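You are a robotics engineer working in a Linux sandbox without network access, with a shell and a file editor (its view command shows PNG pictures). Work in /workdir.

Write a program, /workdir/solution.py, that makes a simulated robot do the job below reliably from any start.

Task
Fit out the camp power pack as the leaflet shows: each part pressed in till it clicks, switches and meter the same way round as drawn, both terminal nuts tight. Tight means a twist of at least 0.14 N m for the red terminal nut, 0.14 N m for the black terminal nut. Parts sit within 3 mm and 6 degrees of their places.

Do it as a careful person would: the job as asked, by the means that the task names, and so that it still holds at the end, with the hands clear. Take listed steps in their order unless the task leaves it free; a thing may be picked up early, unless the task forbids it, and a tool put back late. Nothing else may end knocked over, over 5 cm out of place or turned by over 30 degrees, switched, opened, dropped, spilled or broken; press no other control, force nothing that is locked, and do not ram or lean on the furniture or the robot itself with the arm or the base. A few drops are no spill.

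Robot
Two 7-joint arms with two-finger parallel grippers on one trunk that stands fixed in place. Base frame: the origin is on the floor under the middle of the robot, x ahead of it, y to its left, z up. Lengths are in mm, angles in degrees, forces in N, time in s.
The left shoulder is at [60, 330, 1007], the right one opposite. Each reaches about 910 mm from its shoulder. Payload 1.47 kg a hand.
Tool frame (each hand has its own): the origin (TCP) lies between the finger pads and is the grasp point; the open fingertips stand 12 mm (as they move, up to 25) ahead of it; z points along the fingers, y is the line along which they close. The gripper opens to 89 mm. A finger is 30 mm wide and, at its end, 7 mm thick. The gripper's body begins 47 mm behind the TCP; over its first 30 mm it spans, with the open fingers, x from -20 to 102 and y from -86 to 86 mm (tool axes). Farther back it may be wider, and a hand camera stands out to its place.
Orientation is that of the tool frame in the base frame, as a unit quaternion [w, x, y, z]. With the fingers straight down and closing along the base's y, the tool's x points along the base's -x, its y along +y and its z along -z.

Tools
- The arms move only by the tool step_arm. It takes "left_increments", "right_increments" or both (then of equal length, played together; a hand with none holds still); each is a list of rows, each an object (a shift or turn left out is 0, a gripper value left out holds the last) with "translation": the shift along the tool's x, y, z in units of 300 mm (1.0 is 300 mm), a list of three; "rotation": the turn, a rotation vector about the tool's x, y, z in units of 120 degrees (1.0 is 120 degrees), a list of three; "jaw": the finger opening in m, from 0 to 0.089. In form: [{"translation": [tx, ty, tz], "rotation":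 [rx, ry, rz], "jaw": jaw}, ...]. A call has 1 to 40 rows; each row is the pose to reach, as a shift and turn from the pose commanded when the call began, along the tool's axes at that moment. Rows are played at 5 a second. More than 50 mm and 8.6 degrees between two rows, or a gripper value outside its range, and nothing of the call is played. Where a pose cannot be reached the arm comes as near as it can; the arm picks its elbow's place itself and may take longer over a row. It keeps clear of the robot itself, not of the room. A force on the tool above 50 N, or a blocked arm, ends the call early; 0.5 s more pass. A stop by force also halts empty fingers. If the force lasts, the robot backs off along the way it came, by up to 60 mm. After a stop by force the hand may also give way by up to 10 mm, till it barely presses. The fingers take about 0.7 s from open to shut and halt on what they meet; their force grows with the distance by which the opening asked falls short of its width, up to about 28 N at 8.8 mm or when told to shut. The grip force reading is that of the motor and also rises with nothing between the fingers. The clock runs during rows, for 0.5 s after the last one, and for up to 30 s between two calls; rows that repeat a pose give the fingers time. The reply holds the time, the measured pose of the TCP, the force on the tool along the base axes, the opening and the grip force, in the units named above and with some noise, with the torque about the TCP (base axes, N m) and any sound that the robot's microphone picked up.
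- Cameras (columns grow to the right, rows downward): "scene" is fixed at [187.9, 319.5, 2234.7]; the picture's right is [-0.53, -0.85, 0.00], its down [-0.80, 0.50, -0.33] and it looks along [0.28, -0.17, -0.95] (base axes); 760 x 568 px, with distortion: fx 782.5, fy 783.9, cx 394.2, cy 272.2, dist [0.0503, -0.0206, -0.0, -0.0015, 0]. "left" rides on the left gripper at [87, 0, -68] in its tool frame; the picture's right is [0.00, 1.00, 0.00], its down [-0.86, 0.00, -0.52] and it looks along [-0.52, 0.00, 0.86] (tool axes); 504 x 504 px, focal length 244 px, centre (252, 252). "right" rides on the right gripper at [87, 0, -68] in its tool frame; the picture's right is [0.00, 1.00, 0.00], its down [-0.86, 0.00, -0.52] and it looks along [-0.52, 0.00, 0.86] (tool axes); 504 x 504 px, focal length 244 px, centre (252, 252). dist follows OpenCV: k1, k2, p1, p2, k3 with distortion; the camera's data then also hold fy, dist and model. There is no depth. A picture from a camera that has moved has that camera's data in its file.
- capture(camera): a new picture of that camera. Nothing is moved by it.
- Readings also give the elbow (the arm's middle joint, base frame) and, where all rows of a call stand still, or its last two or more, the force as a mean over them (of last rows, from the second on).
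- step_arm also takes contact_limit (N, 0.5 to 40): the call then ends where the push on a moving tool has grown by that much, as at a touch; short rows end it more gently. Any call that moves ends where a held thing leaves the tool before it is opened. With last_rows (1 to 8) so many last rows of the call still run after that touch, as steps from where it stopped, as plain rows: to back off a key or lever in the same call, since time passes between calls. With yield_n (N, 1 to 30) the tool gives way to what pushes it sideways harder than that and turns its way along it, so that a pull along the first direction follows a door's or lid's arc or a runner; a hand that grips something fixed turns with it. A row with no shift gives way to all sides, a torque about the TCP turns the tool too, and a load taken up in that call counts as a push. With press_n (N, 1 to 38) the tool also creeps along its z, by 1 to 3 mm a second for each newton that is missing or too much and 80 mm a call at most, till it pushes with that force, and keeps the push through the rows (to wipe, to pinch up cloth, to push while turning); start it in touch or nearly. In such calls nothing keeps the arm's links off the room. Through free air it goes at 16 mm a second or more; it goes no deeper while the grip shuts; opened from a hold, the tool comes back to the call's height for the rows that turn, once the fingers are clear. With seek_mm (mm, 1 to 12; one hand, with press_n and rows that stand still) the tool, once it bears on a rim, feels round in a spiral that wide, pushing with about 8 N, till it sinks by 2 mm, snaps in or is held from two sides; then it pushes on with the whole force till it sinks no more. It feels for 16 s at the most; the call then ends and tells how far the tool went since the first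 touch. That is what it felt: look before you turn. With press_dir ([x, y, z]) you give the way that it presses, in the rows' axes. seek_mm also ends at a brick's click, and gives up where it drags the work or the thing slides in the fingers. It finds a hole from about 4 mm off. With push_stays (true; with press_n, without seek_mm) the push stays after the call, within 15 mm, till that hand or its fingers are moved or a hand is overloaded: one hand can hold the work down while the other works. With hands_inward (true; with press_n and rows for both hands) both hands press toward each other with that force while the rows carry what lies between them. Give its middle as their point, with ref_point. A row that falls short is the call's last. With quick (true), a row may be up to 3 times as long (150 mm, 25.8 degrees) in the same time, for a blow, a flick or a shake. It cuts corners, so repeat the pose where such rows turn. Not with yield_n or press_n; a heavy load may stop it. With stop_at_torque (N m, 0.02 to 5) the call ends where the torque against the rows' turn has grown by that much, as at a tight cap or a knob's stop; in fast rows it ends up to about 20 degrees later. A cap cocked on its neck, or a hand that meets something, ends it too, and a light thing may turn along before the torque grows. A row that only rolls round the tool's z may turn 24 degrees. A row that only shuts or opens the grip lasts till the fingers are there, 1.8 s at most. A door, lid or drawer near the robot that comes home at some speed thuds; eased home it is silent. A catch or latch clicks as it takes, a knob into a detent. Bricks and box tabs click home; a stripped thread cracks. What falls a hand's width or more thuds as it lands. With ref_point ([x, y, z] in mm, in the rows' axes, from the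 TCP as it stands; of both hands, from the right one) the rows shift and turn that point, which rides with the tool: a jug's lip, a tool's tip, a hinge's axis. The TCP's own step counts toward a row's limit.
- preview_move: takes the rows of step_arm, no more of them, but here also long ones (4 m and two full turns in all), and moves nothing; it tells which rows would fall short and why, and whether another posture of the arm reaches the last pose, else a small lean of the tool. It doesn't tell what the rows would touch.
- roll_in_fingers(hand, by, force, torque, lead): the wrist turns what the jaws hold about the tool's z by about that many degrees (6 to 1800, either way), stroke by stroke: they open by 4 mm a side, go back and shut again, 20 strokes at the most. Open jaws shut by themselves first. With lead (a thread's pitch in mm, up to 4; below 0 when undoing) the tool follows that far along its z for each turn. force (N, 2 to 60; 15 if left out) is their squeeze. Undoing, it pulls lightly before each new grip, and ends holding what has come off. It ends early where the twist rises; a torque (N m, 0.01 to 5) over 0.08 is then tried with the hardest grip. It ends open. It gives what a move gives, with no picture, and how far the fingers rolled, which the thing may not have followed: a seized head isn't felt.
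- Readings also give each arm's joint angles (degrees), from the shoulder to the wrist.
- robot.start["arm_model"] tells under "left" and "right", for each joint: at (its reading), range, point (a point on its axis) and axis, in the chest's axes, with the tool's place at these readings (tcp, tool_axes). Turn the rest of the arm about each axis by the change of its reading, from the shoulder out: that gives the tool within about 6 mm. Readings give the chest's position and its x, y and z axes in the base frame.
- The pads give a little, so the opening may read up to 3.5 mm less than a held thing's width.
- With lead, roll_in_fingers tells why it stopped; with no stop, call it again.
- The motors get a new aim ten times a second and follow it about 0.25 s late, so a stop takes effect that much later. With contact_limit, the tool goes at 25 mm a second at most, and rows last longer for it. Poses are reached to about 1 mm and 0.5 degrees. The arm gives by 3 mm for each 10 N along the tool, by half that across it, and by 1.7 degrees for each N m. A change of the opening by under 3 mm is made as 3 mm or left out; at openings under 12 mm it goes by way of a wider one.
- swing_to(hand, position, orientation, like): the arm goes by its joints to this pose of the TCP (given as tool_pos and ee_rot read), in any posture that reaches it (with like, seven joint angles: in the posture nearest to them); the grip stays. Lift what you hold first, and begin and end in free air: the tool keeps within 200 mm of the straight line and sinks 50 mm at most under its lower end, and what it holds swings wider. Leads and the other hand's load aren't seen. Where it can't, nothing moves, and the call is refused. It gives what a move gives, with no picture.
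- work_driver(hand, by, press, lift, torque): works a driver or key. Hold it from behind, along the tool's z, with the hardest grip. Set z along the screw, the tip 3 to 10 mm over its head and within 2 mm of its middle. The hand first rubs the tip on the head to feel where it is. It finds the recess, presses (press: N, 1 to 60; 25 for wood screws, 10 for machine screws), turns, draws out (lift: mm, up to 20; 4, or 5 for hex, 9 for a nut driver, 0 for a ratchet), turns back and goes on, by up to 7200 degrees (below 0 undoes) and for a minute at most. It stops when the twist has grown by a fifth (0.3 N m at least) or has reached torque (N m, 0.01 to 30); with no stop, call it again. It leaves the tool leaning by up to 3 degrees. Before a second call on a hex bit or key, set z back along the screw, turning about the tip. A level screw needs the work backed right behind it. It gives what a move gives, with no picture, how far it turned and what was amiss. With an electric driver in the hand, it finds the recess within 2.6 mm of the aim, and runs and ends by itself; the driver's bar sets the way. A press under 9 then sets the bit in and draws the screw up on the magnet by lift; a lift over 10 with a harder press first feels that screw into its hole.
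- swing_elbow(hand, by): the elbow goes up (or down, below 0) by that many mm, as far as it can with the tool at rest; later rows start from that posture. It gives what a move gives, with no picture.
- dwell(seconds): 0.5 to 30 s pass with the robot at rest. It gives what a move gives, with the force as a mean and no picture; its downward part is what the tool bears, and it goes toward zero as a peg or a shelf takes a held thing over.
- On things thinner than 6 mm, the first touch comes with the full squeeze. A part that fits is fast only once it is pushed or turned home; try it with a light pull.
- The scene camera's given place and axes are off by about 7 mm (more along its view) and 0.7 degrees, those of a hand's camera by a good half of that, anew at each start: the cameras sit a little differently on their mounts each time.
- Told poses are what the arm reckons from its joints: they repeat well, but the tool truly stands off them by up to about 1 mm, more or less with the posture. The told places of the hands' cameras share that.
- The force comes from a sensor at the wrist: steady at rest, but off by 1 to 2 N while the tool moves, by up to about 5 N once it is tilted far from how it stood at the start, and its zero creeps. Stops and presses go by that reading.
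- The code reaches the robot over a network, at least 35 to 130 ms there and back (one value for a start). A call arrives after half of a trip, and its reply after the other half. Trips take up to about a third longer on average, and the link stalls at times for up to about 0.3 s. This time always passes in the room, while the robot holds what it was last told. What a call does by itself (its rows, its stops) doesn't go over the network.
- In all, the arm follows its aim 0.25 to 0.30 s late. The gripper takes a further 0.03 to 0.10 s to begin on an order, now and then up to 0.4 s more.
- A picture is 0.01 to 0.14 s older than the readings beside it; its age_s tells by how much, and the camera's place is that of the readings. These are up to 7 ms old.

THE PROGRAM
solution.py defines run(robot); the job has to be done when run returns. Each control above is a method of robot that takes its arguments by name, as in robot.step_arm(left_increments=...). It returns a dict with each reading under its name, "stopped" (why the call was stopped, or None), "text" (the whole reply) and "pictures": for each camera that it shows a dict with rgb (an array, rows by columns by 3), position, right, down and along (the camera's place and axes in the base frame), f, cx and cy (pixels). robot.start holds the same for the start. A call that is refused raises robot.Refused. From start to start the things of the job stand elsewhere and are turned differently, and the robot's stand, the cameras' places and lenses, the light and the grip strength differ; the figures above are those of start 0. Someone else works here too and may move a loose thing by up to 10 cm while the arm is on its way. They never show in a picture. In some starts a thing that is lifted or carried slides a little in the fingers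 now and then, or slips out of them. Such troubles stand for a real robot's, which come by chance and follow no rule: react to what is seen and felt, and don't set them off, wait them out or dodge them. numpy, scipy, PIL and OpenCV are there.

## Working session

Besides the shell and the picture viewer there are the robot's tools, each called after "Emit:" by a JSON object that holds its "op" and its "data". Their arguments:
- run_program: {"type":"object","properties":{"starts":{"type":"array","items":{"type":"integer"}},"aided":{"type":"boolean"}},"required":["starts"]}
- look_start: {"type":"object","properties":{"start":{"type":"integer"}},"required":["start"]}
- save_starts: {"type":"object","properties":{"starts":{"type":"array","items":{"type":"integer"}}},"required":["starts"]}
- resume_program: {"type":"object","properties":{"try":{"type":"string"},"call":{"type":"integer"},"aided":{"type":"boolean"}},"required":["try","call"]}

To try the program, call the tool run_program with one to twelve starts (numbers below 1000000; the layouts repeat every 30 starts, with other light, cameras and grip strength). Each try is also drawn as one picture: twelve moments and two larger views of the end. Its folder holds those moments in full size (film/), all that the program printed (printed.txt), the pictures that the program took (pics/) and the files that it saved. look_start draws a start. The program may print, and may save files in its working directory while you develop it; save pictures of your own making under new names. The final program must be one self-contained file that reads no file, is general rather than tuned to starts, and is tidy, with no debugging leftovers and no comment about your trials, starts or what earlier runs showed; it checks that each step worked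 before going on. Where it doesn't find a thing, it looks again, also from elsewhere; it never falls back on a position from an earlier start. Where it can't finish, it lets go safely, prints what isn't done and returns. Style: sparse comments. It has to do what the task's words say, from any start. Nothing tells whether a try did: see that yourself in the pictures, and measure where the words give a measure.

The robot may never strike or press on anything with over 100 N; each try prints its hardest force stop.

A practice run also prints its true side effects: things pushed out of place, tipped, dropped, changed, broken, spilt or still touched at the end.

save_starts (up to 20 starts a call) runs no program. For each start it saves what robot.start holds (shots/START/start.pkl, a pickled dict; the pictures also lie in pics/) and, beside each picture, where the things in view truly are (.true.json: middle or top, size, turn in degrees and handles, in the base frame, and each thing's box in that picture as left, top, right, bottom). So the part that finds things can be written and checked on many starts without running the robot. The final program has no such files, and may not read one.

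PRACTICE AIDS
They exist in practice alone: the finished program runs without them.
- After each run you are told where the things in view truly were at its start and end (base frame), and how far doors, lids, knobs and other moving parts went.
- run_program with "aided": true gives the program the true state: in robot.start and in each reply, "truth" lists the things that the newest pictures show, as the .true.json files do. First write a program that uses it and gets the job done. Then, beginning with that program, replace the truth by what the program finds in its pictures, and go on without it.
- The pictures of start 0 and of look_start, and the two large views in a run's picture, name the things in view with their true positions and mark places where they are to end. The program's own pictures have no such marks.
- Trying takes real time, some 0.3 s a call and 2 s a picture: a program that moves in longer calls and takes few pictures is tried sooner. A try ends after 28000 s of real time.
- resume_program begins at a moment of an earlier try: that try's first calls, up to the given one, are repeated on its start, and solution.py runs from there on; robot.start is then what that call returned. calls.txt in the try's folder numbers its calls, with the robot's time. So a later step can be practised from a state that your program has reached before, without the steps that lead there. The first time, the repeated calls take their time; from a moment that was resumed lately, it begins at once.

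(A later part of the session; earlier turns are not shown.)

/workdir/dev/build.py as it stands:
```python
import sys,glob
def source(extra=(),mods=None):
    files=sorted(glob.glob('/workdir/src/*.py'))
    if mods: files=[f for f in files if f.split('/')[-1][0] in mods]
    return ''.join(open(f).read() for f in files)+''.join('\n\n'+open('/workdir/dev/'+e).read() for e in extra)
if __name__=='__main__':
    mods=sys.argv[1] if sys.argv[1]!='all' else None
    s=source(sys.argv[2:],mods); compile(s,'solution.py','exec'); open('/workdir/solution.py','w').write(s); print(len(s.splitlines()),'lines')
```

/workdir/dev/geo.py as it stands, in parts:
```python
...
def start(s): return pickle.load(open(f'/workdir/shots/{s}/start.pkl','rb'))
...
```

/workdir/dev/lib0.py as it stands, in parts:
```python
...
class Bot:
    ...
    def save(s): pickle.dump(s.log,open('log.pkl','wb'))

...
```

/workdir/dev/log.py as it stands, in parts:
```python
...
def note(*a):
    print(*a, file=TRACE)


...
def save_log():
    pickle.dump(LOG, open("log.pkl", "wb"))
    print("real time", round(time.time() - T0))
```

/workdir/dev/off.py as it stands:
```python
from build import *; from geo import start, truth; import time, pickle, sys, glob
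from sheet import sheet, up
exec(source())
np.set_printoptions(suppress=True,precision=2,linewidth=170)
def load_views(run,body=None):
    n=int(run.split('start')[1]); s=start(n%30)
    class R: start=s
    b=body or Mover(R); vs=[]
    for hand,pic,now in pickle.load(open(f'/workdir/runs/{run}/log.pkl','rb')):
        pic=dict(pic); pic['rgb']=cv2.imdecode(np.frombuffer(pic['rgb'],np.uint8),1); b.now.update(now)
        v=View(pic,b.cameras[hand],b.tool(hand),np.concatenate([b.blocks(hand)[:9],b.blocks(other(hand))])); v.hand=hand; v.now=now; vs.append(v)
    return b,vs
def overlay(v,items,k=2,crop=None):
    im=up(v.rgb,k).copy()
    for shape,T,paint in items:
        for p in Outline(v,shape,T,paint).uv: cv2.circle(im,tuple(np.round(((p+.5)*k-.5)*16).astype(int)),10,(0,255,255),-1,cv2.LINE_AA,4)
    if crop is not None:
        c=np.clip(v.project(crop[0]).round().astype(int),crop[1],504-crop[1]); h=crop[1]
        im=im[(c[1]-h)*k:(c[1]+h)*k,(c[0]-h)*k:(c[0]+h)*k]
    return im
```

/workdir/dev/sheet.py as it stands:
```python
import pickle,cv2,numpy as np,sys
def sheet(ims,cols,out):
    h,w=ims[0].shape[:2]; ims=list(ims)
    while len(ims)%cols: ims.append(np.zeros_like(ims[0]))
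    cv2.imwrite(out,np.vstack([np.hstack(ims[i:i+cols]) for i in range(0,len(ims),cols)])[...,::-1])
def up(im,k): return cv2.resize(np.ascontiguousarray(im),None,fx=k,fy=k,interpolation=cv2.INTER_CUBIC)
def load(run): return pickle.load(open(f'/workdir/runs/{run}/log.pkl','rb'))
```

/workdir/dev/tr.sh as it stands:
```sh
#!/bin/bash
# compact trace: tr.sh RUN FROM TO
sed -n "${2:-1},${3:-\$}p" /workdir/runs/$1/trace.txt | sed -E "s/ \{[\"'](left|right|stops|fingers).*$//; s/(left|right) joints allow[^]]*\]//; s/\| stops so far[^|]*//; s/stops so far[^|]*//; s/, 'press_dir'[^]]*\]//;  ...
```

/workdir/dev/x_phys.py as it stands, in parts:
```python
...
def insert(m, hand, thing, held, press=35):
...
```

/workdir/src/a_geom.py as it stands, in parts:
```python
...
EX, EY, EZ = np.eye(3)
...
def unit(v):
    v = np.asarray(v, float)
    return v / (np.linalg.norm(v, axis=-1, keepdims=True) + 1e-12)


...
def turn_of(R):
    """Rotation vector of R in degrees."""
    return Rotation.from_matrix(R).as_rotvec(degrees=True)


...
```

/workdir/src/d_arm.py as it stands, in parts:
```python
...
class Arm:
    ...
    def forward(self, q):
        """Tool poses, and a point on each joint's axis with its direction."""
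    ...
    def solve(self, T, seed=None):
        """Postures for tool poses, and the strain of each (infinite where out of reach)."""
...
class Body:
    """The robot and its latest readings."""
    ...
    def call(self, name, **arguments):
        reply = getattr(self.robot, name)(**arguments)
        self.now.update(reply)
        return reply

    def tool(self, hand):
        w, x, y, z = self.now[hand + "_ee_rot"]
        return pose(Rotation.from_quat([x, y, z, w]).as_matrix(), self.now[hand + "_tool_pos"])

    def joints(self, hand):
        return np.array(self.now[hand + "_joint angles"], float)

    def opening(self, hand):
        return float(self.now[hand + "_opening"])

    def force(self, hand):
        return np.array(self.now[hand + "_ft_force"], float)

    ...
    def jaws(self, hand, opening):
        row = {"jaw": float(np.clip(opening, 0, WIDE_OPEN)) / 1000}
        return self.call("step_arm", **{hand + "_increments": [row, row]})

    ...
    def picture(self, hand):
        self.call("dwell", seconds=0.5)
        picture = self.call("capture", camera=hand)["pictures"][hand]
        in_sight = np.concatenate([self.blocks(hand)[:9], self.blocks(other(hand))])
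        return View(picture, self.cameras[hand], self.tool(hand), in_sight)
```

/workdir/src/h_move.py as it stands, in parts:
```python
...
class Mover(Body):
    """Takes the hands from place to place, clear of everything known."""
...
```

View /tmp/a.png

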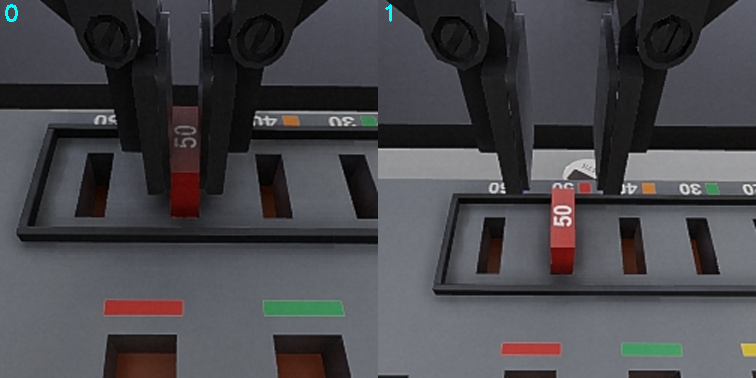

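```bash
cd /workdir && dev/tr.sh 010_start1 | head -70 | cut -c1-150; sed -n 1,400p runs/009_start1/trace.txt | grep -n -i -E "INSERT|PICK|HANDOVER" 
```

```text
[stopped, text, time_s, left_tool_pos, left_ee_rot, left_ft_force, left_wrist_torque, left_opening, left_gripper_force, left_joint angles, left_elbow,
1 [86|99]  r  p=[344.2, -42.4, 885.5] f=[0.0, 0.0, 0.1] o=8.7/27.9  
asked (0, 0, 8) got [-0.1 -0.3  8.2] torque [0.0, 0.0, 0.0]
2 [88|102]  r  p=[344.2, -42.4, 885.3] f=[0.0, 0.0, 0.0] o=8.7/28.2  
asked (0, 0, 0) got [ 0.   0.  -0.2] torque [0.0, 0.0, -0.01]
3 [89|103]  r  p=[344.2, -42.4, 885.3] f=[0.0, 0.0, 0.0] o=8.7/28.1  
asked (0.3, 0, 0) got [0. 0. 0.] torque [-0.01, 0.01, 0.0]
4 [90|105]  r  p=[344.2, -42.4, 885.3] f=[0.1, 0.0, 0.0] o=8.7/28.1  
asked (0.3, 0, 0) got [0. 0. 0.] torque [-0.01, 0.01, 0.0]
5 [90|106]  r  p=[345.0, -42.3, 885.2] f=[-0.1, 0.1, 0.1] o=8.7/28.1  
asked (0.3, 0, 0) got [ 0.8  0.1 -0.1] torque [-0.01, -0.01, 0.0]
6 [91|107]  r  p=[344.9, -42.3, 885.3] f=[-0.1, 0.2, 0.0] o=8.7/27.7  
asked (0.3, 0, 0) got [-0.1  0.   0.1] torque [-0.03, -0.01, 0.0]
7 [92|108]  r  p=[344.9, -42.3, 885.3] f=[0.0, 0.2, 0.1] o=8.7/28.4  
asked (-0.3, 0, 0) got [0. 0. 0.] torque [-0.03, 0.0, 0.0]
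8 [93|109]  r  p=[344.9, -42.3, 885.3] f=[0.0, 0.1, -0.1] o=8.7/27.6  
asked (-0.3, 0, 0) got [0. 0. 0.] torque [-0.01, 0.0, 0.01]
9 [93|111]  r  p=[344.0, -42.2, 885.4] f=[0.2, 0.0, 0.0] o=8.7/27.9  
asked (-0.3, 0, 0) got [-0.9  0.1  0.1] torque [-0.01, 0.04, 0.01]
10 [94|112]  r  p=[344.1, -42.3, 885.3] f=[0.0, 0.0, 0.0] o=8.7/28.5  
asked (-0.3, 0, 0) got [ 0.1 -0.1 -0.1] torque [-0.01, 0.01, 0.0]
11 [95|113]  r  p=[344.1, -42.3, 885.3] f=[0.0, 0.2, -0.1] o=8.7/27.9  
asked (-0.3, 0, 0) got [0. 0. 0.] torque [-0.03, 0.0, 0.0]
12 [96|114]  r  p=[344.1, -42.3, 885.3] f=[0.1, 0.0, 0.0] o=8.7/27.9  
asked (0, 0.3, 0) got [0. 0. 0.] torque [-0.01, 0.01, 0.0]
13 [96|116]  r  p=[344.0, -41.4, 885.2] f=[0.1, 0.0, -0.1] o=8.7/27.9  
asked (0, 0.3, 0) got [-0.1  0.9 -0.1] torque [0.0, 0.02, 0.0]
14 [97|117]  r  p=[344.1, -41.5, 885.2] f=[0.0, 0.1, -0.2] o=8.7/28.4  
asked (0, 0.3, 0) got [ 0.1 -0.1  0. ] torque [-0.02, 0.0, 0.0]
15 [98|118]  r  p=[344.1, -41.5, 885.2] f=[0.1, 0.0, 0.0] o=8.7/27.9  
asked (0, -0.3, 0) got [0. 0. 0.] torque [0.0, 0.02, 0.0]
16 [99|119]  r  p=[344.1, -41.5, 885.2] f=[-0.1, 0.0, -0.1] o=8.7/28.0  
asked (0, -0.3, 0) got [0. 0. 0.] torque [0.0, -0.01, 0.0]
17 [100|120]  r  p=[344.1, -42.3, 885.2] f=[0.1, 0.1, 0.0] o=8.7/27.8  
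asked (0, -0.3, 0) got [ 0.  -0.8  0. ] torque [-0.01, 0.01, 0.0]
18 [100|121]  r  p=[344.1, -42.2, 885.2] f=[0.0, 0.1, 0.0] o=8.7/27.8  
asked (0, -0.3, 0) got [0.  0.1 0. ] torque [-0.02, 0.0, 0.0]
19 [101|123]  r  p=[344.2, -42.3, 883.0] f=[0.0, 0.0, -0.1] o=8.7/28.2  
asked (0, 0, -2) got [ 0.1 -0.1 -2.2] torque [-0.01, 0.0, 0.0]
20 [102|124]  r  p=[344.0, -42.2, 882.0] f=[-0.1, 0.0, -0.2] o=8.7/27.8  
asked (0, 0, -2) got [-0.2  0.1 -1. ] torque [-0.01, -0.01, 0.0]
21 [103|126]  r  p=[343.9, -42.3, 879.6] f=[0.0, -0.1, -0.1] o=8.7/28.3  
asked (0, 0, -2) got [-0.1 -0.1 -2.4] torque [0.01, 0.0, 0.0]
22 [104|127]  r  p=[343.9, -42.4, 877.6] f=[0.1, 0.0, 0.0] o=8.7/27.6  
asked (0, 0, -2) got [ 0.  -0.1 -2. ] torque [0.0, 0.01, 0.01]
23 [105|129]  r {contact_limit: 4} p=[343.6, -43.1, 868.1] f=[-0.4, -0.7, 1.6] o=9.1/28.1 TOUCH 
asked (0, 0, -20) got [-0.3 -0.7 -9.5] torque [-0.04, 0.01, 0.0]
24 [113|141]  r {press_n: 30, seek_mm: 3} p=[343.5, -43.7, 860.9] f=[0.0, 0.1, 0.0] o=9.1/27.4 stopped in row 5 (right hand): it sank and bears again,
time_s: 112.7
left_tool_pos: [249.9, 610.3, 1060.1]
left_ee_rot: [-0.001, 0.883, 0.469, -0.001]
left_ft_force: [-0.1, -0.1, 0.1]
left_mean force: [0.04, -0.26, 0.22]
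left_wrist_torque: [0.02, -0.02, 0.01]
left_opening: 44.8
left_gripper_force: 0.0
left_joint angles: [-55.5, -27.4, -0.2, 127.6, -0.3, 79.8, 0.3]
left_elbow: [10.0, 256.9, 1291.3]
right_tool_pos: [343.5, -43.7, 860.9]
right_ee_rot: [-0.003, 1.0, 0.002, 0.001]
right_ft_force: [0.0, 0.1, 0.0]
right_mean force: [-1.31, -3.06, 10.81]
right_wrist_torque: [0.04, -0.06, -0.01]
right_opening: 9.1
right_gripper_force: 27.4
right_joint angles: [41.5, -3.6, 3.7, 140.2, 0.6, 43.1, 44.6]
right_elbow: [83.0, -305.1, 1302.9]

the right tool went since the first touch: [-0.2, -0.9, -7.0]
chest position: [-0.1, 0.0, 1007.0]
2:PICK blue USB outlet 0 160.0 0.01548359259523522 [-15.81  28.28  -0.   111.11  -0.    40.6    6.18]
14:INSERT blue USB outlet 0.09443124919032035 [ 36.95  14.45  -0.02 113.82  -0.18  51.79  36.96]
42:PICK red fuse 0 64.45312500001805 0.3162802840852611 [ 24.47   4.41   0.   151.49   0.    24.1  102.47]
58:HANDOVER (np.float64(1.5607640443909916), 9.00000000004556, {'left': array([  30.23,    0.8 ,    0.34,  123.07,   53.69,   59.94, -109.52]), 'right': array([ 44.41, -33.4 , -14.97, 155.91,  45.58,  27.87,  13.42])})
78:INSERT red fuse 0.1213905401635487 [ 45.15  -5.74  -0.05 137.89   0.99  47.95  44.14]
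105:PICK green switch 0 162.15596367308925 0.2112821206704692 [-18.23   1.62   0.   155.23   0.    23.15 -35.22]
121:HANDOVER (np.float64(1.3450369806480111), 24.000000000150813, {'left': array([ 32.46,   0.81,   0.32, 122.6 ,  46.41,  56.91,  76.27]), 'right': array([ 41.93, -29.93, -11.17, 151.93,  35.6 ,  31.46,  24.1 ])})
141:INSERT green switch 0.12775867275551198 [ 41.23   9.31   0.2  119.99   2.54  53.58  39.82]
167:PICK grey relay 0 247.30902777761062 0.08752684197220668 [  1.99   3.01   0.   153.08   0.    23.91   5.98]
184:HANDOVER (np.float64(1.5488802337050396), 28.0, {'left': array([ 38.14, -12.49,  -4.97, 137.65,  61.74,  42.98,  18.09]), 'right': array([ 15.62,   6.34,   1.45, 116.02,  43.36,  82.84,  79.93])})
204:INSERT grey relay 0.10264269283696552 [ 54.06  29.15   0.25  91.04   1.1   58.48 -36.16]
233:PICK red key 0 200.52120863691664 0.007706278238411755 [-26.22  20.16  -0.   125.7   -0.    34.13   3.08]
249:HANDOVER (np.float64(1.8450933475647135), 7.6, {'left': array([ 23.53,  -2.32,  -0.68, 130.92,  69.28,  63.8 ,  -7.  ]), 'right': array([  13.53,   -5.4 ,   -1.48,  136.82,   64.7 ,   70.24, -103.68])})
269:INSERT red key 0.08190922039545737 [ 60.75  24.1   -0.16  98.77  -0.84  57.95 -29.04]
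295:PICK clear cover 0 311.111111111111 0.17650257601748875 [ 13.21  10.91   0.   140.54   0.    28.55 -70.58]
307:INSERT clear cover 0.10594299733632156 [ 49.03   0.07   0.   133.95   0.28  45.21 -41.15]
335:PICK black nut 20 218.559135550438 0.6515775169261466 [-31.7   -9.14   0.07 163.69  -0.77  45.44  -1.  ]
347:INSERT black nut 0.023112948616535935 [ 18.47  14.58   0.13 111.07   1.39  74.3    3.06]
```

```bash
cd /workdir && tail -5 runs/010_start1/calls.txt | cut -c1-150; cat > dev/x_e2.py <<'EOF'
def raw(m, hand, d, n=1, hold=0, **kw):
    t = m.tool(hand)[:3, :3].T @ np.array(d, float) / 300
    rows = [dict(translation=(t * k / n).tolist()) for k in range(1, n + 1)]
    return m.call("step_arm", **{hand + "_increments": rows + rows[-1:] * hold}, **kw)


def run(robot):
    m = Body(robot)
    h = "right"
    rec = []
    try:
        cmd = np.zeros(3)
        p0 = m.tool(h)[:3, 3]
        rng = np.random.default_rng(0)
        seq = [(.15, 0, 0)] * 20 + [(-.15, 0, 0)] * 20 + [(0, 0, .2)] * 20 + [(0, 0, -.2)] * 20
        for k in range(20):
            d = rng.normal(size=3) * (2, 2, 2)
            seq += [d, -d]
        for d in seq:
            raw(m, h, d)
            cmd = cmd + d
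            rec.append(np.r_[cmd, m.tool(h)[:3, 3] - p0, m.joints(h)])
        np.save("rec.npy", np.array(rec))
        m.jaws(h, 0)
        raw(m, h, (0, 0, -50), n=8, contact_limit=4)
        for n in (10, 20, 28, 33, 38):
            m.call("step_arm", right_increments=[{}] * 8, press_n=n)
        raw(m, h, (0, 0, 40))
        m.jaws(h, 40)
        m.picture(h)
    finally:
        save_log()
EOF
python dev/build.py abcd log.py x_e2.py
```

```text
92 113.8 s capture
93 115.0 s step_arm
94 116.6 s step_arm
95 117.6 s dwell
96 117.7 s capture
730 lines
```

Emit:
{"op": "resume_program", "data": {"try": "runs/010_start1", "call": 97}}

```text
refused: call: 1 to 96 in that try
```

Emit:
{"op": "resume_program", "data": {"try": "runs/010_start1", "call": 96}}

```text
start 1: the program ran to its end; ended at 228 s after 131 calls; force stops 0; side effects: none; picture: runs/011_start1/film.png
truly, at the start (base frame, mm): yellow blade fuse middle [552.0, 67.0, 744.0], turned 102.0 degrees; yellow blade fuse middle [250.0, 288.0, 744.0], turned 18.0 degrees; green blade fuse middle [212.0, 303.0, 744.0], turned 151.0 degrees; orange blade fuse middle [224.0, 174.0, 744.0], turned 174.0 degrees; red blade fuse middle [391.0, 191.0, 744.0], turned -102.0 degrees; blue blade fuse middle [599.0, 209.0, 744.0], turned 25.0 degrees; blue switch module middle [595.0, 132.0, 751.0], turned 161.0 degrees; yellow switch module middle [278.0, 487.0, 751.0], turned 122.0 degrees; green switch module middle [366.0, 443.0, 751.0], turned -17.0 degrees; red switch module middle [573.0, 352.0, 751.0], turned 146.0 degrees; lighter outlet middle [283.0, -355.0, 754.0], turned 106.0 degrees; lighter outlet middle [243.0, -285.0, 754.0], turned -127.0 degrees; usb outlet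 middle [582.0, -478.0, 754.0], turned 68.0 degrees; volt meter middle [250.0, -26.0, 754.0], turned -122.0 degrees; grey relay middle [401.0, -317.0, 754.0], turned -4.0 degrees; grey relay middle [299.0, -527.0, 754.0], turned -116.0 degrees
truly, at the end (base frame, mm): yellow blade fuse middle [552.0, 67.0, 744.0], turned 102.0 degrees; yellow blade fuse middle [250.0, 288.0, 744.0], turned 18.0 degrees; green blade fuse middle [212.0, 303.0, 744.0], turned 151.0 degrees; orange blade fuse middle [224.0, 174.0, 744.0], turned 174.0 degrees; red blade fuse middle [343.0, -44.0, 824.0], turned 90.0 degrees; blue blade fuse middle [599.0, 209.0, 744.0], turned 25.0 degrees; blue switch module middle [595.0, 132.0, 751.0], turned 161.0 degrees; yellow switch module middle [278.0, 487.0, 751.0], turned 122.0 degrees; green switch module middle [366.0, 443.0, 751.0], turned -17.0 degrees; red switch module middle [573.0, 352.0, 751.0], turned 146.0 degrees; lighter outlet middle [243.0, -285.0, 754.0], turned -127.0 degrees; usb outlet middle [473.0, -20.0, 824.0], turned 91.0 degrees; volt meter middle [250.0, -26.0, 754.0], turned -122.0 degrees; grey relay middle [401.0, -317.0, 754.0], turned -4.0 degrees; red isolator plug middle [511.0, -554.0, 751.0], turned 60.0 degrees; clear fuse cover middle [466.0, 235.0, 752.0], turned -84.0 degrees
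real time 155
```

```bash
cd /workdir && dev/tr.sh 011_start1 | tail -12; python - <<'EOF'
import numpy as np
np.set_printoptions(suppress=True,precision=2,linewidth=170)
r=np.load('/workdir/runs/011_start1/rec.npy')
print(r[:40,[0,3]].T)
print(r[:40,[4,5]].T)
print(r[40:80,[2,5]].T)
print(np.c_[r[80:,:3],r[80:,3:6]-r[80:,:3]])
EOF
```

```text
119 [209|129]  r  p=[344.8, -46.2, 898.6] f=[-0.1, 0.0, -0.1] o=19.9/0.0  
120 [210|129]  r  p=[343.7, -43.8, 899.9] f=[-0.1, 0.0, -0.3] o=19.9/0.1  
121 [211|130]  r  p=[343.8, -43.9, 900.0] f=[0.0, 0.0, 0.0] o=0.0/22.7  
122 [214|132]  r {contact_limit: 4} p=[343.8, -43.3, 869.7] f=[-0.2, -0.6, 1.0] o=0.0/22.2 TOUCH 
123 [216|136]  r {press_n: 10} p=[343.9, -42.9, 869.6] f=[-2.9, -1.4, 8.0] o=0.0/22.1  
124 [218|140]  r {press_n: 20} p=[344.0, -42.8, 869.6] f=[-6.4, -5.2, 18.8] o=0.0/22.2  
125 [220|143]  r {press_n: 28} p=[344.2, -42.6, 869.4] f=[-7.9, -8.8, 28.6] o=0.0/22.4  
126 [222|147]  r {press_n: 33} p=[344.6, -42.4, 868.7] f=[-9.3, -10.4, 32.9] o=0.0/22.7  
127 [224|151]  r {press_n: 38} p=[344.3, -42.2, 865.0] f=[-10.5, -11.8, 37.7] o=0.0/22.2  heard: snap
128 [225|152]  r  p=[342.9, -44.0, 885.8] f=[0.2, -0.1, -0.4] o=0.0/21.7  
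129 [226|153]  r  p=[343.9, -44.0, 887.1] f=[0.0, -0.1, -0.1] o=40.1/0.1  
131 picture #0 right
[[ 0.15  0.3   0.45  0.6   0.75  0.9   1.05  1.2   1.35  1.5   1.65  1.8   1.95  2.1   2.25  2.4   2.55  2.7   2.85  3.    2.85  2.7   2.55  2.4   2.25  2.1   1.95
   1.8   1.65  1.5   1.35  1.2   1.05  0.9   0.75  0.6   0.45  0.3   0.15  0.  ]
 [ 0.    0.    0.    0.    1.3   1.2   1.2   1.2   1.2   1.2   1.2   1.2   1.2   1.2   2.    1.9   1.9   1.9   1.9   1.9   1.9   1.9   1.9   1.9   1.9   1.9   1.9
   1.9   0.8   0.9   0.9   0.9   0.9   0.9   0.9   0.9   0.9   0.9  -0.2  -0.1 ]]
[[ 0.   0.   0.   0.  -0.1 -0.1 -0.1 -0.1 -0.1 -0.1 -0.1 -0.1 -0.1 -0.1  0.2  0.2  0.2  0.2  0.2  0.2  0.2  0.2  0.2  0.2  0.2  0.2  0.2  0.2  0.1  0.   0.   0.   0.
   0.   0.   0.   0.   0.   0.4  0.3]
 [ 0.  -0.1  0.   0.  -0.1  0.   0.   0.   0.   0.   0.   0.   0.   0.   0.   0.1  0.1  0.1  0.1  0.   0.1  0.1  0.1  0.1  0.1  0.1  0.1  0.1 -0.1 -0.1 -0.1 -0.1 -0.1
  -0.1 -0.1 -0.1 -0.1 -0.1 -0.1 -0.1]]
[[ 0.2  0.4  0.6  0.8  1.   1.2  1.4  1.6  1.8  2.   2.2  2.4  2.6  2.8  3.   3.2  3.4  3.6  3.8  4.   3.8  3.6  3.4  3.2  3.   2.8  2.6  2.4  2.2  2.   1.8  1.6  1.4
   1.2  1.   0.8  0.6  0.4  0.2 -0. ]
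 [-0.1 -0.1 -0.1 -0.1  1.   0.9  0.9  0.9  0.9  2.   1.9  1.9  1.9  1.9  2.9  2.9  2.9  2.9  2.9  2.9  2.9  2.9  2.9  2.9  2.9  2.9  2.1  2.2  2.2  2.2  2.2  0.9  1.1
   1.   1.   1.  -0.1  0.1  0.1  0.1]]
[[ 0.25 -0.26  1.28 -0.45 -0.74 -0.18]
 [ 0.    0.   -0.   -0.   -0.8  -0.2 ]
 [ 0.21 -1.07  0.72 -0.11 -0.53 -0.72]
 [ 0.    0.   -0.    0.2  -0.6  -0.4 ]
 [ 2.61  1.89 -1.41 -0.01 -0.09  0.01]
 [ 0.    0.   -0.    0.7  -0.5  -0.5 ]
 [-2.53 -1.25  0.08 -0.17 -0.35 -0.68]
 [ 0.    0.   -0.   -0.1  -0.3  -0.3 ]
 [-4.65 -0.44 -2.49 -0.35  0.14 -0.21]
 [ 0.    0.   -0.    0.4  -0.4  -0.7 ]
 [-1.46 -1.09 -0.63 -0.34 -0.61 -0.17]
 [ 0.    0.   -0.   -0.1  -0.3  -0.8 ]
 [ 0.82  2.09 -0.26  0.08 -0.29 -0.44]
 [ 0.    0.   -0.    0.   -0.3  -0.5 ]
 [ 2.73 -1.33  0.7   0.47 -0.37 -0.3 ]
 [ 0.    0.   -0.   -0.1  -0.6  -0.8 ]
 [ 1.81  0.19 -1.49  0.09 -0.99 -0.01]
 [ 0.    0.   -0.   -0.1  -0.7  -0.4 ]
 [-1.84 -0.92  0.44 -0.26 -0.78 -0.84]
 [ 0.    0.   -0.    0.4  -0.2  -0.5 ]
 [-2.02 -0.42 -0.32  0.02  0.12 -0.18]
 [ 0.    0.   -0.    0.3  -0.2  -0.4 ]
 [ 1.08  0.43  0.71  0.42 -0.73  0.09]
 [ 0.    0.   -0.    0.1  -0.1  -0.5 ]
 [-1.31 -0.26  1.57  0.21 -0.24 -0.67]
 [ 0.    0.   -0.    0.2  -0.3  -0.1 ]
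 [ 2.99 -2.52  3.03  0.41 -0.58 -0.53]
 [ 0.    0.   -0.    0.6  -0.9  -0.9 ]
 [ 2.69  1.56  0.53  0.51 -0.36 -0.73]
 [ 0.    0.   -0.    0.2   0.3  -0.1 ]
 [-0.63  2.92  3.92 -0.37 -0.82 -0.52]
 [ 0.    0.   -0.    0.3  -0.4  -0.1 ]
 [ 3.6   2.63  0.71 -0.1  -0.43 -0.11]
 [ 0.    0.   -0.    0.1  -0.3  -0.6 ]
 [-2.42 -0.01  1.31  0.22 -0.69 -0.81]
 [ 0.    0.   -0.    0.3  -0.5  -0.5 ]
 [-2.58  0.79  0.86  0.18 -0.09 -0.16]
 [ 0.    0.   -0.   -0.1  -0.5  -0.2 ]
 [ 1.39 -2.37 -1.32 -0.19 -0.33 -0.08]
 [ 0.    0.   -0.    0.1  -0.3  -0.1 ]]
```

```bash
cd /workdir && (dev/tr.sh 009_start1 14 41; dev/tr.sh 009_start1 78 104; dev/tr.sh 009_start1 204 232) | cut -c1-130
```

```text
INSERT blue USB outlet 0.09443124919032035 [ 36.95  14.45  -0.02 113.82  -0.18  51.79  36.96]
13 [18|16] r  p=[581.9, -478.5, 910.4] f=[0.1, 0.0, 0.0] o=35.9/27.6  
14 [20|19] swing r  p=[473.5, -21.0, 909.6] f=[0.0, -0.2, -0.4] o=35.9/28.0   
15 [22|21] r  p=[472.9, -19.0, 879.8] f=[0.0, 0.0, -0.4] o=35.9/28.5  
17 picture #2 right
pack [ 0.47 -0.2   0.36] -89.88802900358284
in hand [-0.37  0.12 -0.3 ] [ 0.02  0.06 -0.  ] 0.5277330131141653
18 [24|24] r  p=[474.0, -20.4, 872.6] f=[0.1, -0.1, -0.4] o=35.9/27.8  
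off [-0.18 -0.19  3.01]
19 [26|28] r {contact_limit: 5} p=[473.7, -19.7, 853.7] f=[-0.5, -0.1, 0.3] o=35.9/28.3 stopped in row 11 TOUCH
depth -15.89
20 [28|30] r {press_n: 10} p=[473.8, -19.4, 853.5] f=[-4.1, -3.2, 9.3] o=35.9/28.0  
depth 10 -16.09
21 [30|33] r {press_n: 15} p=[473.8, -19.5, 853.4] f=[-6.1, -3.2, 14.1] o=35.9/27.7  
depth 15 -16.19
22 [32|35] r {press_n: 20} p=[473.1, -19.8, 852.4] f=[-8.7, -6.7, 20.1] o=35.9/27.6   | heard: snap
depth 20 -17.19
23 [34|38] r {press_n: 25} p=[473.1, -19.8, 852.4] f=[-10.4, -7.9, 23.8] o=35.9/27.8  
depth 25 -17.19
24 [35|40] r {press_n: 30} p=[473.1, -19.8, 852.3] f=[-12.7, -9.6, 29.4] o=35.9/27.8  
depth 30 -17.29
25 [37|44] r {press_n: 36} p=[475.0, -19.4, 849.6] f=[-10.7, -13.6, 35.1] o=35.9/27.3   | heard: pop
depth 36 -19.99
27 picture #3 right
28 [40|48] r  p=[475.0, -19.7, 851.1] f=[0.0, -0.1, 0.0] o=47.7/0.1   
29 [41|49] r  p=[475.7, -19.3, 898.8] f=[0.0, -0.1, -0.4] o=47.7/0.1   
31 picture #4 right
32 [44|52] swing r  p=[249.3, -610.0, 1060.8] f=[-0.1, -0.3, 0.0] o=47.7/0.0  
INSERT red fuse 0.1213905401635487 [ 45.15  -5.74  -0.05 137.89   0.99  47.95  44.14]
62 [82|99] swing r  p=[343.7, -41.7, 930.1] f=[0.0, -0.1, 0.1] o=8.7/28.4  
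63 [83|100] r  p=[343.3, -42.3, 884.6] f=[0.0, 0.1, -0.1] o=8.7/28.1   
65 picture #11 right
pack [ 0.49 -0.18  0.23] -89.90765048791566
in hand [-0.03  0.    0.03] [ 0.   -0.71  0.  ] 0.06628893377747422
66 [85|104] r  p=[344.4, -41.9, 877.3] f=[0.1, 0.0, 0.2] o=8.7/28.2   
off [-0.37  0.62  2.59]
67 [87|107] r {contact_limit: 5} p=[343.3, -42.9, 863.2] f=[0.2, -0.7, 0.7] o=9.1/27.7 stopped in row 8 TOUCH
depth -11.51
68 [89|109] r {press_n: 10} p=[343.2, -42.7, 862.6] f=[-2.9, -3.6, 9.1] o=9.1/28.3   
depth 10 -12.1
69 [90|112] r {press_n: 15} p=[343.2, -42.5, 862.3] f=[-4.8, -7.0, 15.2] o=9.1/28.3   
depth 15 -12.39
70 [92|116] r {press_n: 20} p=[343.4, -42.7, 861.8] f=[-6.8, -9.0, 20.6] o=9.1/28.7   
depth 20 -12.89
71 [94|118] r {press_n: 25} p=[343.4, -42.7, 861.7] f=[-8.5, -10.8, 24.8] o=9.1/27.6   
depth 25 -12.99
72 [96|121] r {press_n: 30} p=[343.4, -42.7, 861.6] f=[-9.9, -12.4, 29.5] o=9.1/27.6   
depth 30 -13.1
73 [97|125] r {press_n: 36} p=[343.5, -42.8, 861.6] f=[-12.1, -14.7, 35.5] o=9.1/28.0   
depth 36 -13.1
75 picture #12 right
76 [100|129] r  p=[343.5, -43.1, 861.8] f=[-0.1, 0.2, -0.1] o=21.3/0.0   
77 [102|130] r  p=[343.0, -42.8, 895.3] f=[-0.1, -0.1, -0.1] o=21.3/0.1   
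79 picture #13 right
80 [105|134] swing r  p=[249.9, -610.0, 1060.6] f=[0.0, 0.1, 0.0] o=21.3/0.1  
INSERT grey relay 0.10264269283696552 [ 54.06  29.15   0.25  91.04   1.1   58.48 -36.16]
158 [196|255] swing l  p=[409.8, -164.2, 932.6] f=[-0.3, 0.3, 0.0] o=27.9/27.5  
159 [198|257] l  p=[410.4, -163.1, 887.6] f=[-0.2, 0.2, 0.0] o=27.9/28.2   
161 picture #29 left
pack [-0.46  0.47  0.4 ] -89.89824659434322
in hand [0.02 0.02 0.61] [ 0.02 -1.94 -0.02] 0.5260152135536244
162 [199|262] l  p=[410.7, -161.8, 881.9] f=[-0.3, 0.1, 0.0] o=27.9/27.8   
off [ 0.72 -0.13  3.83]
163 [201|264] l {contact_limit: 5} p=[411.0, -161.3, 876.9] f=[0.2, 0.5, 0.1] o=27.9/27.7 stopped in row 5 TOUCH
depth -1.18
164 [203|268] l {press_n: 10} p=[411.4, -161.0, 876.6] f=[-1.8, 5.8, 9.5] o=27.9/27.7   
depth 10 -1.47
165 [205|272] l {press_n: 15} p=[411.4, -161.0, 876.5] f=[-3.7, 8.6, 15.5] o=27.9/27.9   
depth 15 -1.58
166 [206|276] l {press_n: 20} p=[411.6, -161.0, 876.0] f=[-4.7, 10.4, 19.6] o=27.9/28.2   
depth 20 -2.07
167 [208|281] l {press_n: 25} p=[411.6, -161.0, 876.0] f=[-7.7, 14.0, 26.2] o=27.9/28.3   
depth 25 -2.07
168 [210|285] l {press_n: 30} p=[411.6, -161.2, 875.8] f=[-9.2, 15.7, 30.3] o=27.9/27.7   
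depth 30 -2.27
169 [212|290] l {press_n: 36} p=[411.6, -162.8, 872.8] f=[-9.4, 14.5, 33.9] o=27.9/27.8   
depth 36 -5.24
171 picture #30 left
172 [214|296] l  p=[412.3, -163.4, 872.5] f=[-0.3, 0.0, 0.1] o=40.1/0.1   
173 [215|297] l  p=[410.2, -162.5, 898.5] f=[-0.1, 0.1, -0.4] o=40.1/0.1   
175 picture #31 left
176 [219|301] l  p=[301.1, -10.5, 1209.3] f=[0.0, -0.3, -0.5] o=40.1/0.2   
177 [222|303] swing l  p=[249.7, 610.0, 1210.4] f=[-0.1, -0.1, 0.0] o=40.1/0.1  
178 [223|305] l  p=[249.4, 609.5, 1059.6] f=[-0.1, 0.1, 0.1] o=40.1/0.1   
```

```bash
cd /workdir && for c in 66 114 162 212 242 273; do sed -n "${c}p" runs/009_start1/calls.txt; done; head -3 runs/009_start1/calls.txt; (dev/tr.sh 009_start1 141 166; dev/tr.sh 009_start1 269 294;  dev/tr.sh 009_start1 307 375) | cut -c1-130 | grep -v -E "picture|swing"
```

```text
66 84.7 s step_arm
114 143.5 s step_arm
162 199.4 s step_arm
212 261.7 s step_arm
242 297.1 s step_arm
273 334.5 s step_arm
1 3.7 s swing_to
2 4.8 s step_arm
3 8.3 s swing_to
INSERT green switch 0.12775867275551198 [ 41.23   9.31   0.2  119.99   2.54  53.58  39.82]
111 [141|179] r  p=[413.0, -9.5, 881.2] f=[0.0, 0.1, 0.0] o=23.9/28.1   
pack [0.55 0.08 0.42] -89.91704010028907
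in hand [ 0.04 -0.1   0.39] [-0.06 -1.9  -0.03] 0.3261292233875988
114 [144|184] r  p=[413.1, -9.4, 873.8] f=[0.0, -0.1, -0.1] o=23.9/27.6   
off [-0.    0.86  2.37]
115 [145|186] r {contact_limit: 5} p=[412.4, -9.3, 870.0] f=[-0.2, -0.1, -0.1] o=23.9/27.6 stopped in row 4 TOUCH
depth -1.44
116 [147|189] r {press_n: 10} p=[412.5, -9.2, 869.9] f=[-4.0, -3.8, 9.7] o=23.9/27.5   
depth 10 -1.54
117 [148|191] r {press_n: 15} p=[412.4, -9.2, 869.9] f=[-6.3, -5.9, 15.5] o=23.9/28.1   
depth 15 -1.54
118 [150|194] r {press_n: 20} p=[412.4, -9.2, 869.9] f=[-7.7, -6.9, 19.5] o=23.9/27.6   
depth 20 -1.54
119 [152|197] r {press_n: 25} p=[412.4, -9.2, 869.9] f=[-10.0, -9.3, 24.9] o=23.9/28.2   
depth 25 -1.54
120 [154|200] r {press_n: 30} p=[412.4, -9.2, 869.8] f=[-11.8, -10.6, 28.9] o=23.9/27.6   
depth 30 -1.64
121 [155|203] r {press_n: 36} p=[413.0, -9.3, 868.1] f=[-13.6, -12.7, 35.0] o=23.9/28.2   
depth 36 -3.34
124 [159|209] r  p=[413.4, -9.8, 869.7] f=[0.1, 0.0, -0.1] o=35.9/0.2   
125 [160|210] r  p=[412.2, -9.1, 900.9] f=[0.0, 0.1, -0.2] o=35.9/0.2   
INSERT red key 0.08190922039545737 [ 60.75  24.1   -0.16  98.77  -0.84  57.95 -29.04]
209 [260|352] l  p=[342.3, -165.5, 884.4] f=[-0.4, -0.1, 0.5] o=8.0/28.0   
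pack [-0.19  0.21  0.14] -89.96552905697357
in hand [-0.86  0.   -1.49] [-0.   -1.61  0.  ] 0.3042242079020863
212 [262|355] l  p=[342.1, -164.6, 876.7] f=[-0.4, -0.1, -0.1] o=8.0/28.2   
off [-0.24  0.46  3.65]
213 [263|357] l {contact_limit: 5} p=[342.4, -164.3, 872.8] f=[-0.1, 0.3, 0.1] o=8.0/28.5 stopped in row 4 TOUCH
depth -0.25
214 [265|360] l {press_n: 10} p=[342.7, -164.1, 872.4] f=[-2.0, 6.5, 10.0] o=8.0/27.7   
depth 10 -0.65
215 [267|364] l {press_n: 15} p=[342.8, -164.1, 872.4] f=[-3.3, 9.0, 14.9] o=8.0/28.6   
depth 15 -0.65
216 [268|368] l {press_n: 20} p=[343.0, -164.0, 872.5] f=[-4.7, 11.5, 19.7] o=8.0/27.7   
depth 20 -0.55
217 [270|372] l {press_n: 25} p=[343.3, -163.7, 872.2] f=[-4.8, 13.5, 24.2] o=8.0/28.2   
depth 25 -0.85
218 [272|376] l {press_n: 30} p=[343.4, -163.6, 872.0] f=[-6.3, 15.9, 29.3] o=8.0/28.1   
depth 30 -1.05
219 [274|380] l {press_n: 36} p=[343.7, -165.8, 870.3] f=[-6.7, 15.9, 34.2] o=8.0/27.6   
depth 36 -2.75
222 [276|386] l  p=[344.3, -166.2, 870.0] f=[-0.3, 0.0, 0.2] o=19.9/0.0   
223 [278|387] l  p=[341.3, -165.0, 897.4] f=[-0.4, 0.1, 0.0] o=19.9/0.0   
INSERT clear cover 0.10594299733632156 [ 49.03   0.07   0.   133.95   0.28  45.21 -41.15]
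237 [291|402] l  p=[465.0, 237.4, 902.1] f=[-0.5, 0.0, -0.4] o=43.1/27.4   
239 [295|407] l  p=[342.7, 2.0, 872.6] f=[-0.1, 0.0, -0.3] o=43.1/27.4   
pack [-0.37  0.21  0.1 ] -89.94454992526043
in hand [ 0.2   0.14 -1.43] [ 0.03 -0.28 -0.16] 0.5311060851830935
242 [297|411] l  p=[342.6, 3.4, 864.2] f=[-0.5, 0.7, 1.6] o=43.1/27.8   
off [0.09 0.19 8.56]
243 [298|413] l {contact_limit: 5} p=[342.8, 3.0, 863.9] f=[0.1, 0.5, -0.2] o=43.1/28.2 stopped in row 3 TOUCH
depth 8.26
244 [300|417] l {press_n: 10} p=[343.6, 1.9, 861.5] f=[-3.7, 3.7, 11.1] o=42.8/27.4   
depth 10 5.87
245 [302|421] l {press_n: 15} p=[343.6, 1.7, 861.3] f=[-4.4, 3.7, 14.9] o=42.8/27.6   
depth 15 5.67
246 [304|426] l {press_n: 20} p=[343.6, 1.7, 861.1] f=[-4.0, 3.1, 16.7] o=42.8/27.7   
depth 20 5.47
247 [305|431] l {press_n: 25} p=[343.6, 1.6, 861.0] f=[-6.0, 6.0, 23.8] o=42.8/27.6   
depth 25 5.37
248 [307|436] l {press_n: 30} p=[343.7, 1.8, 861.0] f=[-8.0, 8.6, 28.5] o=42.8/28.5   
depth 30 5.37
249 [309|441] l {press_n: 36} p=[343.7, 1.1, 858.4] f=[-10.0, 10.1, 34.5] o=42.8/27.6   
depth 36 2.77
252 [312|447] l  p=[344.5, 1.5, 858.3] f=[-0.3, 0.3, -0.1] o=55.3/0.1   
253 [313|448] l  p=[342.1, 2.6, 891.6] f=[-0.2, 0.3, 0.1] o=55.3/0.2   
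PICK black nut 20 218.559135550438 0.6515775169261466 [-31.7   -9.14   0.07 163.69  -0.77  45.44  -1.  ]
257 [318|454] r  p=[250.1, -610.2, 1060.3] f=[-0.1, -0.1, -0.1] o=87.6/0.1   
refined (9.372285802267974, 0.4812659363210587) 0.7479310750973384
261 [322|457] r  p=[252.8, -446.8, 794.3] f=[0.2, 0.0, -0.3] o=42.0/0.1   
262 [323|458] r  p=[248.6, -442.5, 775.1] f=[0.1, 0.0, -0.4] o=42.0/0.1   
263 [324|459] r {contact_limit: 6} p=[246.4, -442.9, 770.9] f=[0.1, -0.2, -0.2] o=42.0/0.1   
264 [325|460] r  p=[246.5, -442.9, 771.0] f=[0.0, -0.1, 0.1] o=27.6/27.6   
265 [326|462] r  p=[263.8, -452.0, 828.0] f=[0.4, -0.1, -0.6] o=27.6/28.1   
in hand [-0.4   0.01 -0.07] [-0.    0.19  0.  ] 0.5665048628592124
INSERT black nut 0.023112948616535935 [ 18.47  14.58   0.13 111.07   1.39  74.3    3.06]
268 [328|465] r  p=[263.4, -452.1, 912.2] f=[0.5, -0.3, -0.7] o=27.6/28.2   
270 [333|470] r  p=[470.9, -185.3, 882.3] f=[0.2, 0.3, -0.1] o=27.2/27.2   
pack [ 0.81 -0.04  0.52] -89.91345574607602
in hand [ 0.25  0.01 -0.11] [ 0.01 -0.4  -0.  ] 0.4763502322828002
273 [334|473] r  p=[471.5, -186.6, 877.1] f=[0.4, 0.3, -0.3] o=27.2/28.0   
off [ 0.03 -0.65 20.94]
274 [336|476] r {contact_limit: 5} p=[470.2, -185.5, 871.2] f=[-0.1, 0.2, 0.2] o=27.2/28.1 stopped in row 5 TOUCH
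depth 15.06
275 [356|501] roll_ r {by: 1800, force: 20, torque: 0.22, lead: 1.25} p=[473.6, -182.9, 869.8] f=[0.4, 0.2, 0.1] o=0.0/15.5 the gr
depth 14.0 [-0.03, 0.05, 0.0]
276 [357|503] r  p=[473.1, -183.7, 919.7] f=[0.3, 0.2, -0.1] o=0.0/15.8   
```

```bash
cd /workdir/dev && cat > /tmp/c.py <<'EOF'
import sys; sys.path.insert(0,'/workdir/dev')
from off import *
class R: start=start(1)
m=Mover(R)
print(R.start['arm_model']['right'])
for h,q in (('right',[37,14,0,114,0,52,37]),('right',[45,-6,0,138,1,48,44]),('left',[54,29,0,91,1,58,-36]),('left',[49,0,0,134,0,45,-41]),('left',[30,50,0,50,0,80,0])):
    T,P,A=m.arms[h].forward(np.array([q],float)); T=T[0]
    J=np.c_[np.cross(A[0],T[:3,3]-P[0])/1000,A[0]]
    out=unit((T[:3,3]-m.arms[h].shoulder)*(1,1,0)); B=np.array([out,np.cross(EZ,out),EZ])
    K=np.array([1500,1500,1000,1000,1000,800,800.])
    C=J.T@np.diag(1/K)@J
    Ct=B@C[:3,:3]@B.T*1000
    print(np.linalg.norm((T[:3,3]-m.arms[h].shoulder)[:2]),Ct.round(3).tolist(), np.degrees(B@C[3:,2]))
    for add in (0,1):
        f=np.linalg.solve(Ct+add*np.diag([.15,.15,.3]),EZ); print(add,f/f[2],1/f[2])
EOF
python /tmp/c.py
```

```text
{'at': [82.1, -30.35, -48.89, 122.13, -22.82, 79.75, -138.27], 'range': [[-175.0, 175.0], [-116.0, 118.0], [-175.0, 175.0], [-3.0, 181.0], [-175.0, 175.0], [-95.0, 178.0], [-175.0, 175.0]], 'point': [[60.0, -330.0, 0.0], [60.0, -330.0, 0.0], [39.7, -476.6, 252.8], [82.9, -452.6, 270.3], [364.1, -242.4, 279.8], [364.1, -242.4, 279.8], [420.9, -191.9, 182.8]], 'axis': [[0.0, 0.0, 1.0], [-0.9905, 0.1375, 0.0], [-0.0695, -0.5005, 0.863], [-0.5619, 0.7344, 0.3807], [0.735, 0.6544, -0.1776], [-0.6651, 0.7467, -0.001], [0.0009, -0.0006, -1.0]], 'slides': [False, False, False, False, False, False, False], 'tcp': [421.1, -192.0, 33.0], 'tool_axes':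 [[-1.0, 0.0007, -0.0009], [0.0007, 1.0, -0.0006], [0.0009, -0.0006, -1.0]]}
515.3353343630528 [[0.244, -0.0, 0.222], [-0.0, 0.48, -0.0], [0.222, -0.0, 0.339]] [-0.   -0.05 -0.  ]
0 [-0.91 -0.    1.  ] 0.136211195451942
1 [-0.56 -0.    1.  ] 0.5134871709732555
403.890576789191 [[0.261, -0.002, 0.216], [-0.002, 0.278, -0.001], [0.216, -0.001, 0.262]] [-0.   -0.04 -0.  ]
0 [-0.83 -0.    1.  ] 0.08322351987972904
1 [-0.53  0.    1.  ] 0.44851689240332543
607.9300913683869 [[0.205, 0.001, 0.219], [0.001, 0.621, 0.0], [0.219, 0.0, 0.432]] [ 0.   -0.05  0.  ]
0 [-1.07  0.    1.  ] 0.19636809829651408
1 [-0.62  0.    1.  ] 0.5959072251455858
433.0303110961946 [[0.27, -0.0, 0.226], [-0.0, 0.327, -0.0], [0.226, -0.0, 0.278]] [-0.   -0.04  0.  ]
0 [-0.84 -0.    1.  ] 0.0885023372520862
1 [-0.54 -0.    1.  ] 0.45611936567942457
684.9390492968128 [[0.133, -0.0, 0.159], [-0.0, 0.618, 0.0], [0.159, 0.0, 0.502]] [-0.   -0.06  0.  ]
0 [-1.19 -0.    1.  ] 0.3129404062319607
1 [-0.56 -0.    1.  ] 0.7130723555165984
```

```bash
cd /workdir && cat > dev/x_e3.py <<'EOF'
STIFF = np.array([1500, 1500, 1000, 1000, 1000, 800, 800.])


def raw(m, hand, d, turn=(0, 0, 0), n=1, hold=0, **kw):
    R = m.tool(hand)[:3, :3]
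    t, w = R.T @ np.array(d, float) / 300, R.T @ np.array(turn, float) / 120
    rows = [dict(translation=(t * k / n).tolist(), rotation=(w * k / n).tolist()) for k in range(1, n + 1)]
    return m.call("step_arm", **{hand + "_increments": rows + rows[-1:] * hold}, **kw)


def give(m, hand):
    T, P, A = (a[0] for a in m.arms[hand].forward(m.joints(hand)[None]))
    J = np.c_[np.cross(A, T[:3, 3] - P) / 1000, A]
    C = J.T @ (J[:, :3] / STIFF[:, None])
    return np.vstack([C[:3] * 1000 + T[:3, :3] @ np.diag([.15, .15, .3]) @ T[:3, :3].T, np.degrees(C[3:])])


def bear(m, hand, F, zero):
    d = give(m, hand) @ (m.force(hand) - zero - F)
    r = raw(m, hand, d[:3], d[3:], n=2, hold=1)
    note("        F", F, "torque", m.now[hand + "_wrist_torque"], "tilt", turn_of(m.tool(hand)[:3, :3] @ R0[0].T))
    return "heard" in r["text"]


R0 = [None]


def run(robot):
    m = Body(robot)
    t = robot.start["time_s"]
    h = "right" if t < 150 else "left"
    R0[0] = m.tool(h)[:3, :3]
    try:
        if 290 < t < 300:
            raw(m, h, (0, 0, 5))
        zero = m.force(h)
        raw(m, h, (0, 0, -30), n=8, contact_limit=4)
        done = False
        for F in (5, 5, 8, 8, 8, 12, 12, 16, 16, 20, 20, 24, 24, 28, 28):
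            z = m.tool(h)[2, 3]
            done = bear(m, h, F * EZ, zero)
            if done:
                break
            if m.force(h)[2] - zero[2] < 0.4 * F:
                bear(m, h, 0 * EZ, zero)
                raw(m, h, (0, 0, -20), n=8, contact_limit=4)
        bear(m, h, 0 * EZ, zero)
        m.picture(h)
        m.jaws(h, m.opening(h) + 12)
        raw(m, h, (0, 0, 30))
        m.picture(h)
        if not done:
            m.jaws(h, 0)
            raw(m, h, (0, 0, -40), n=8, contact_limit=4)
            for F in (10, 15, 20, 25, 30, 35, 40):
                if bear(m, h, F * EZ, zero):
                    break
            bear(m, h, 0 * EZ, zero)
            raw(m, h, (0, 0, 30))
            m.jaws(h, 60)
            m.picture(h)
    finally:
        save_log()
EOF
python dev/build.py abcd log.py x_e3.py
```

```text
761 lines
```

Emit:
{"op": "resume_program", "data": {"try": "runs/009_start1", "call": 66}}

```text
start 1: the program ran to its end; ended at 109 s after 23 calls; force stops 0; side effects: none; picture: runs/012_start1/film.png
truly, at the start (base frame, mm): yellow blade fuse middle [552.0, 67.0, 744.0], turned 102.0 degrees; yellow blade fuse middle [250.0, 288.0, 744.0], turned 18.0 degrees; green blade fuse middle [212.0, 303.0, 744.0], turned 151.0 degrees; orange blade fuse middle [224.0, 174.0, 744.0], turned 174.0 degrees; red blade fuse middle [391.0, 191.0, 744.0], turned -102.0 degrees; blue blade fuse middle [599.0, 209.0, 744.0], turned 25.0 degrees; blue switch module middle [595.0, 132.0, 751.0], turned 161.0 degrees; yellow switch module middle [278.0, 487.0, 751.0], turned 122.0 degrees; green switch module middle [366.0, 443.0, 751.0], turned -17.0 degrees; red switch module middle [573.0, 352.0, 751.0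], turned 146.0 degrees; lighter outlet middle [283.0, -355.0, 754.0], turned 106.0 degrees; lighter outlet middle [243.0, -285.0, 754.0], turned -127.0 degrees; usb outlet middle [582.0, -478.0, 754.0], turned 68.0 degrees; volt meter middle [250.0, -26.0, 754.0], turned -122.0 degrees; grey relay middle [401.0, -317.0, 754.0], turned -4.0 degrees; grey relay middle [299.0, -527.0, 754.0], turned -116.0 degrees
truly, at the end (base frame, mm): yellow blade fuse middle [552.0, 67.0, 744.0], turned 102.0 degrees; yellow blade fuse middle [250.0, 288.0, 744.0], turned 18.0 degrees; green blade fuse middle [212.0, 303.0, 744.0], turned 151.0 degrees; orange blade fuse middle [224.0, 174.0, 744.0], turned 174.0 degrees; red blade fuse middle [343.0, -44.0, 824.0], turned 90.0 degrees; blue blade fuse middle [599.0, 209.0, 744.0], turned 25.0 degrees; blue switch module middle [595.0, 132.0, 751.0], turned 161.0 degrees; yellow switch module middle [278.0, 487.0, 751.0], turned 122.0 degrees; green switch module middle [366.0, 443.0, 751.0], turned -17.0 degrees; red switch module middle [573.0, 352.0, 751.0], turned 146.0 degrees; lighter outlet middle [243.0, -285.0, 754.0], turned -127.0 degrees; usb outlet middle [473.0, -20.0, 824.0], turned 91.0 degrees; volt meter middle [250.0, -26.0, 754.0], turned -122.0 degrees; grey relay middle [401.0, -317.0, 754.0], turned -4.0 degrees; red isolator plug middle [511.0, -554.0, 751.0], turned 60.0 degrees; clear fuse cover middle [466.0, 235.0, 752.0], turned -84.0 degrees
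real time 39
```

Emit:
{"op": "resume_program", "data": {"try": "runs/009_start1", "call": 162}}

```text
start 1: the program ran to its end; ended at 220 s after 20 calls; force stops 0; side effects: none; picture: runs/013_start1/film.png
truly, at the start (base frame, mm): yellow blade fuse middle [552.0, 67.0, 744.0], turned 102.0 degrees; yellow blade fuse middle [250.0, 288.0, 744.0], turned 18.0 degrees; green blade fuse middle [212.0, 303.0, 744.0], turned 151.0 degrees; orange blade fuse middle [224.0, 174.0, 744.0], turned 174.0 degrees; red blade fuse middle [391.0, 191.0, 744.0], turned -102.0 degrees; blue blade fuse middle [599.0, 209.0, 744.0], turned 25.0 degrees; blue switch module middle [595.0, 132.0, 751.0], turned 161.0 degrees; yellow switch module middle [278.0, 487.0, 751.0], turned 122.0 degrees; green switch module middle [366.0, 443.0, 751.0], turned -17.0 degrees; red switch module middle [573.0, 352.0, 751.0], turned 146.0 degrees; lighter outlet middle [283.0, -355.0, 754.0], turned 106.0 degrees; lighter outlet middle [243.0, -285.0, 754.0], turned -127.0 degrees; usb outlet middle [582.0, -478.0, 754.0], turned 68.0 degrees; volt meter middle [250.0, -26.0, 754.0], turned -122.0 degrees; grey relay middle [401.0, -317.0, 754.0], turned -4.0 degrees; grey relay middle [299.0, -527.0, 754.0], turned -116.0 degrees
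truly, at the end (base frame, mm): yellow blade fuse middle [552.0, 67.0, 744.0], turned 102.0 degrees; yellow blade fuse middle [250.0, 288.0, 744.0], turned 18.0 degrees; green blade fuse middle [212.0, 303.0, 744.0], turned 151.0 degrees; orange blade fuse middle [224.0, 174.0, 744.0], turned 174.0 degrees; red blade fuse middle [343.0, -44.0, 829.0], turned 90.0 degrees; blue blade fuse middle [599.0, 209.0, 744.0], turned 25.0 degrees; blue switch module middle [595.0, 132.0, 751.0], turned 161.0 degrees; yellow switch module middle [278.0, 487.0, 751.0], turned 122.0 degrees; green switch module middle [408.0, -10.0, 832.0], turned 90.0 degrees; red switch module middle [573.0, 352.0, 751.0], turned 146.0 degrees; lighter outlet middle [283.0, -355.0, 754.0], turned 106.0 degrees; lighter outlet middle [243.0, -285.0, 754.0], turned -127.0 degrees; usb outlet middle [473.0, -20.0, 824.0], turned 91.0 degrees; volt meter middle [250.0, -26.0, 754.0], turned -122.0 degrees; grey relay middle [411.0, -164.0, 833.0], turned -180.0 degrees; grey relay middle [299.0, -527.0, 754.0], turned -116.0 degrees
real time 190
```

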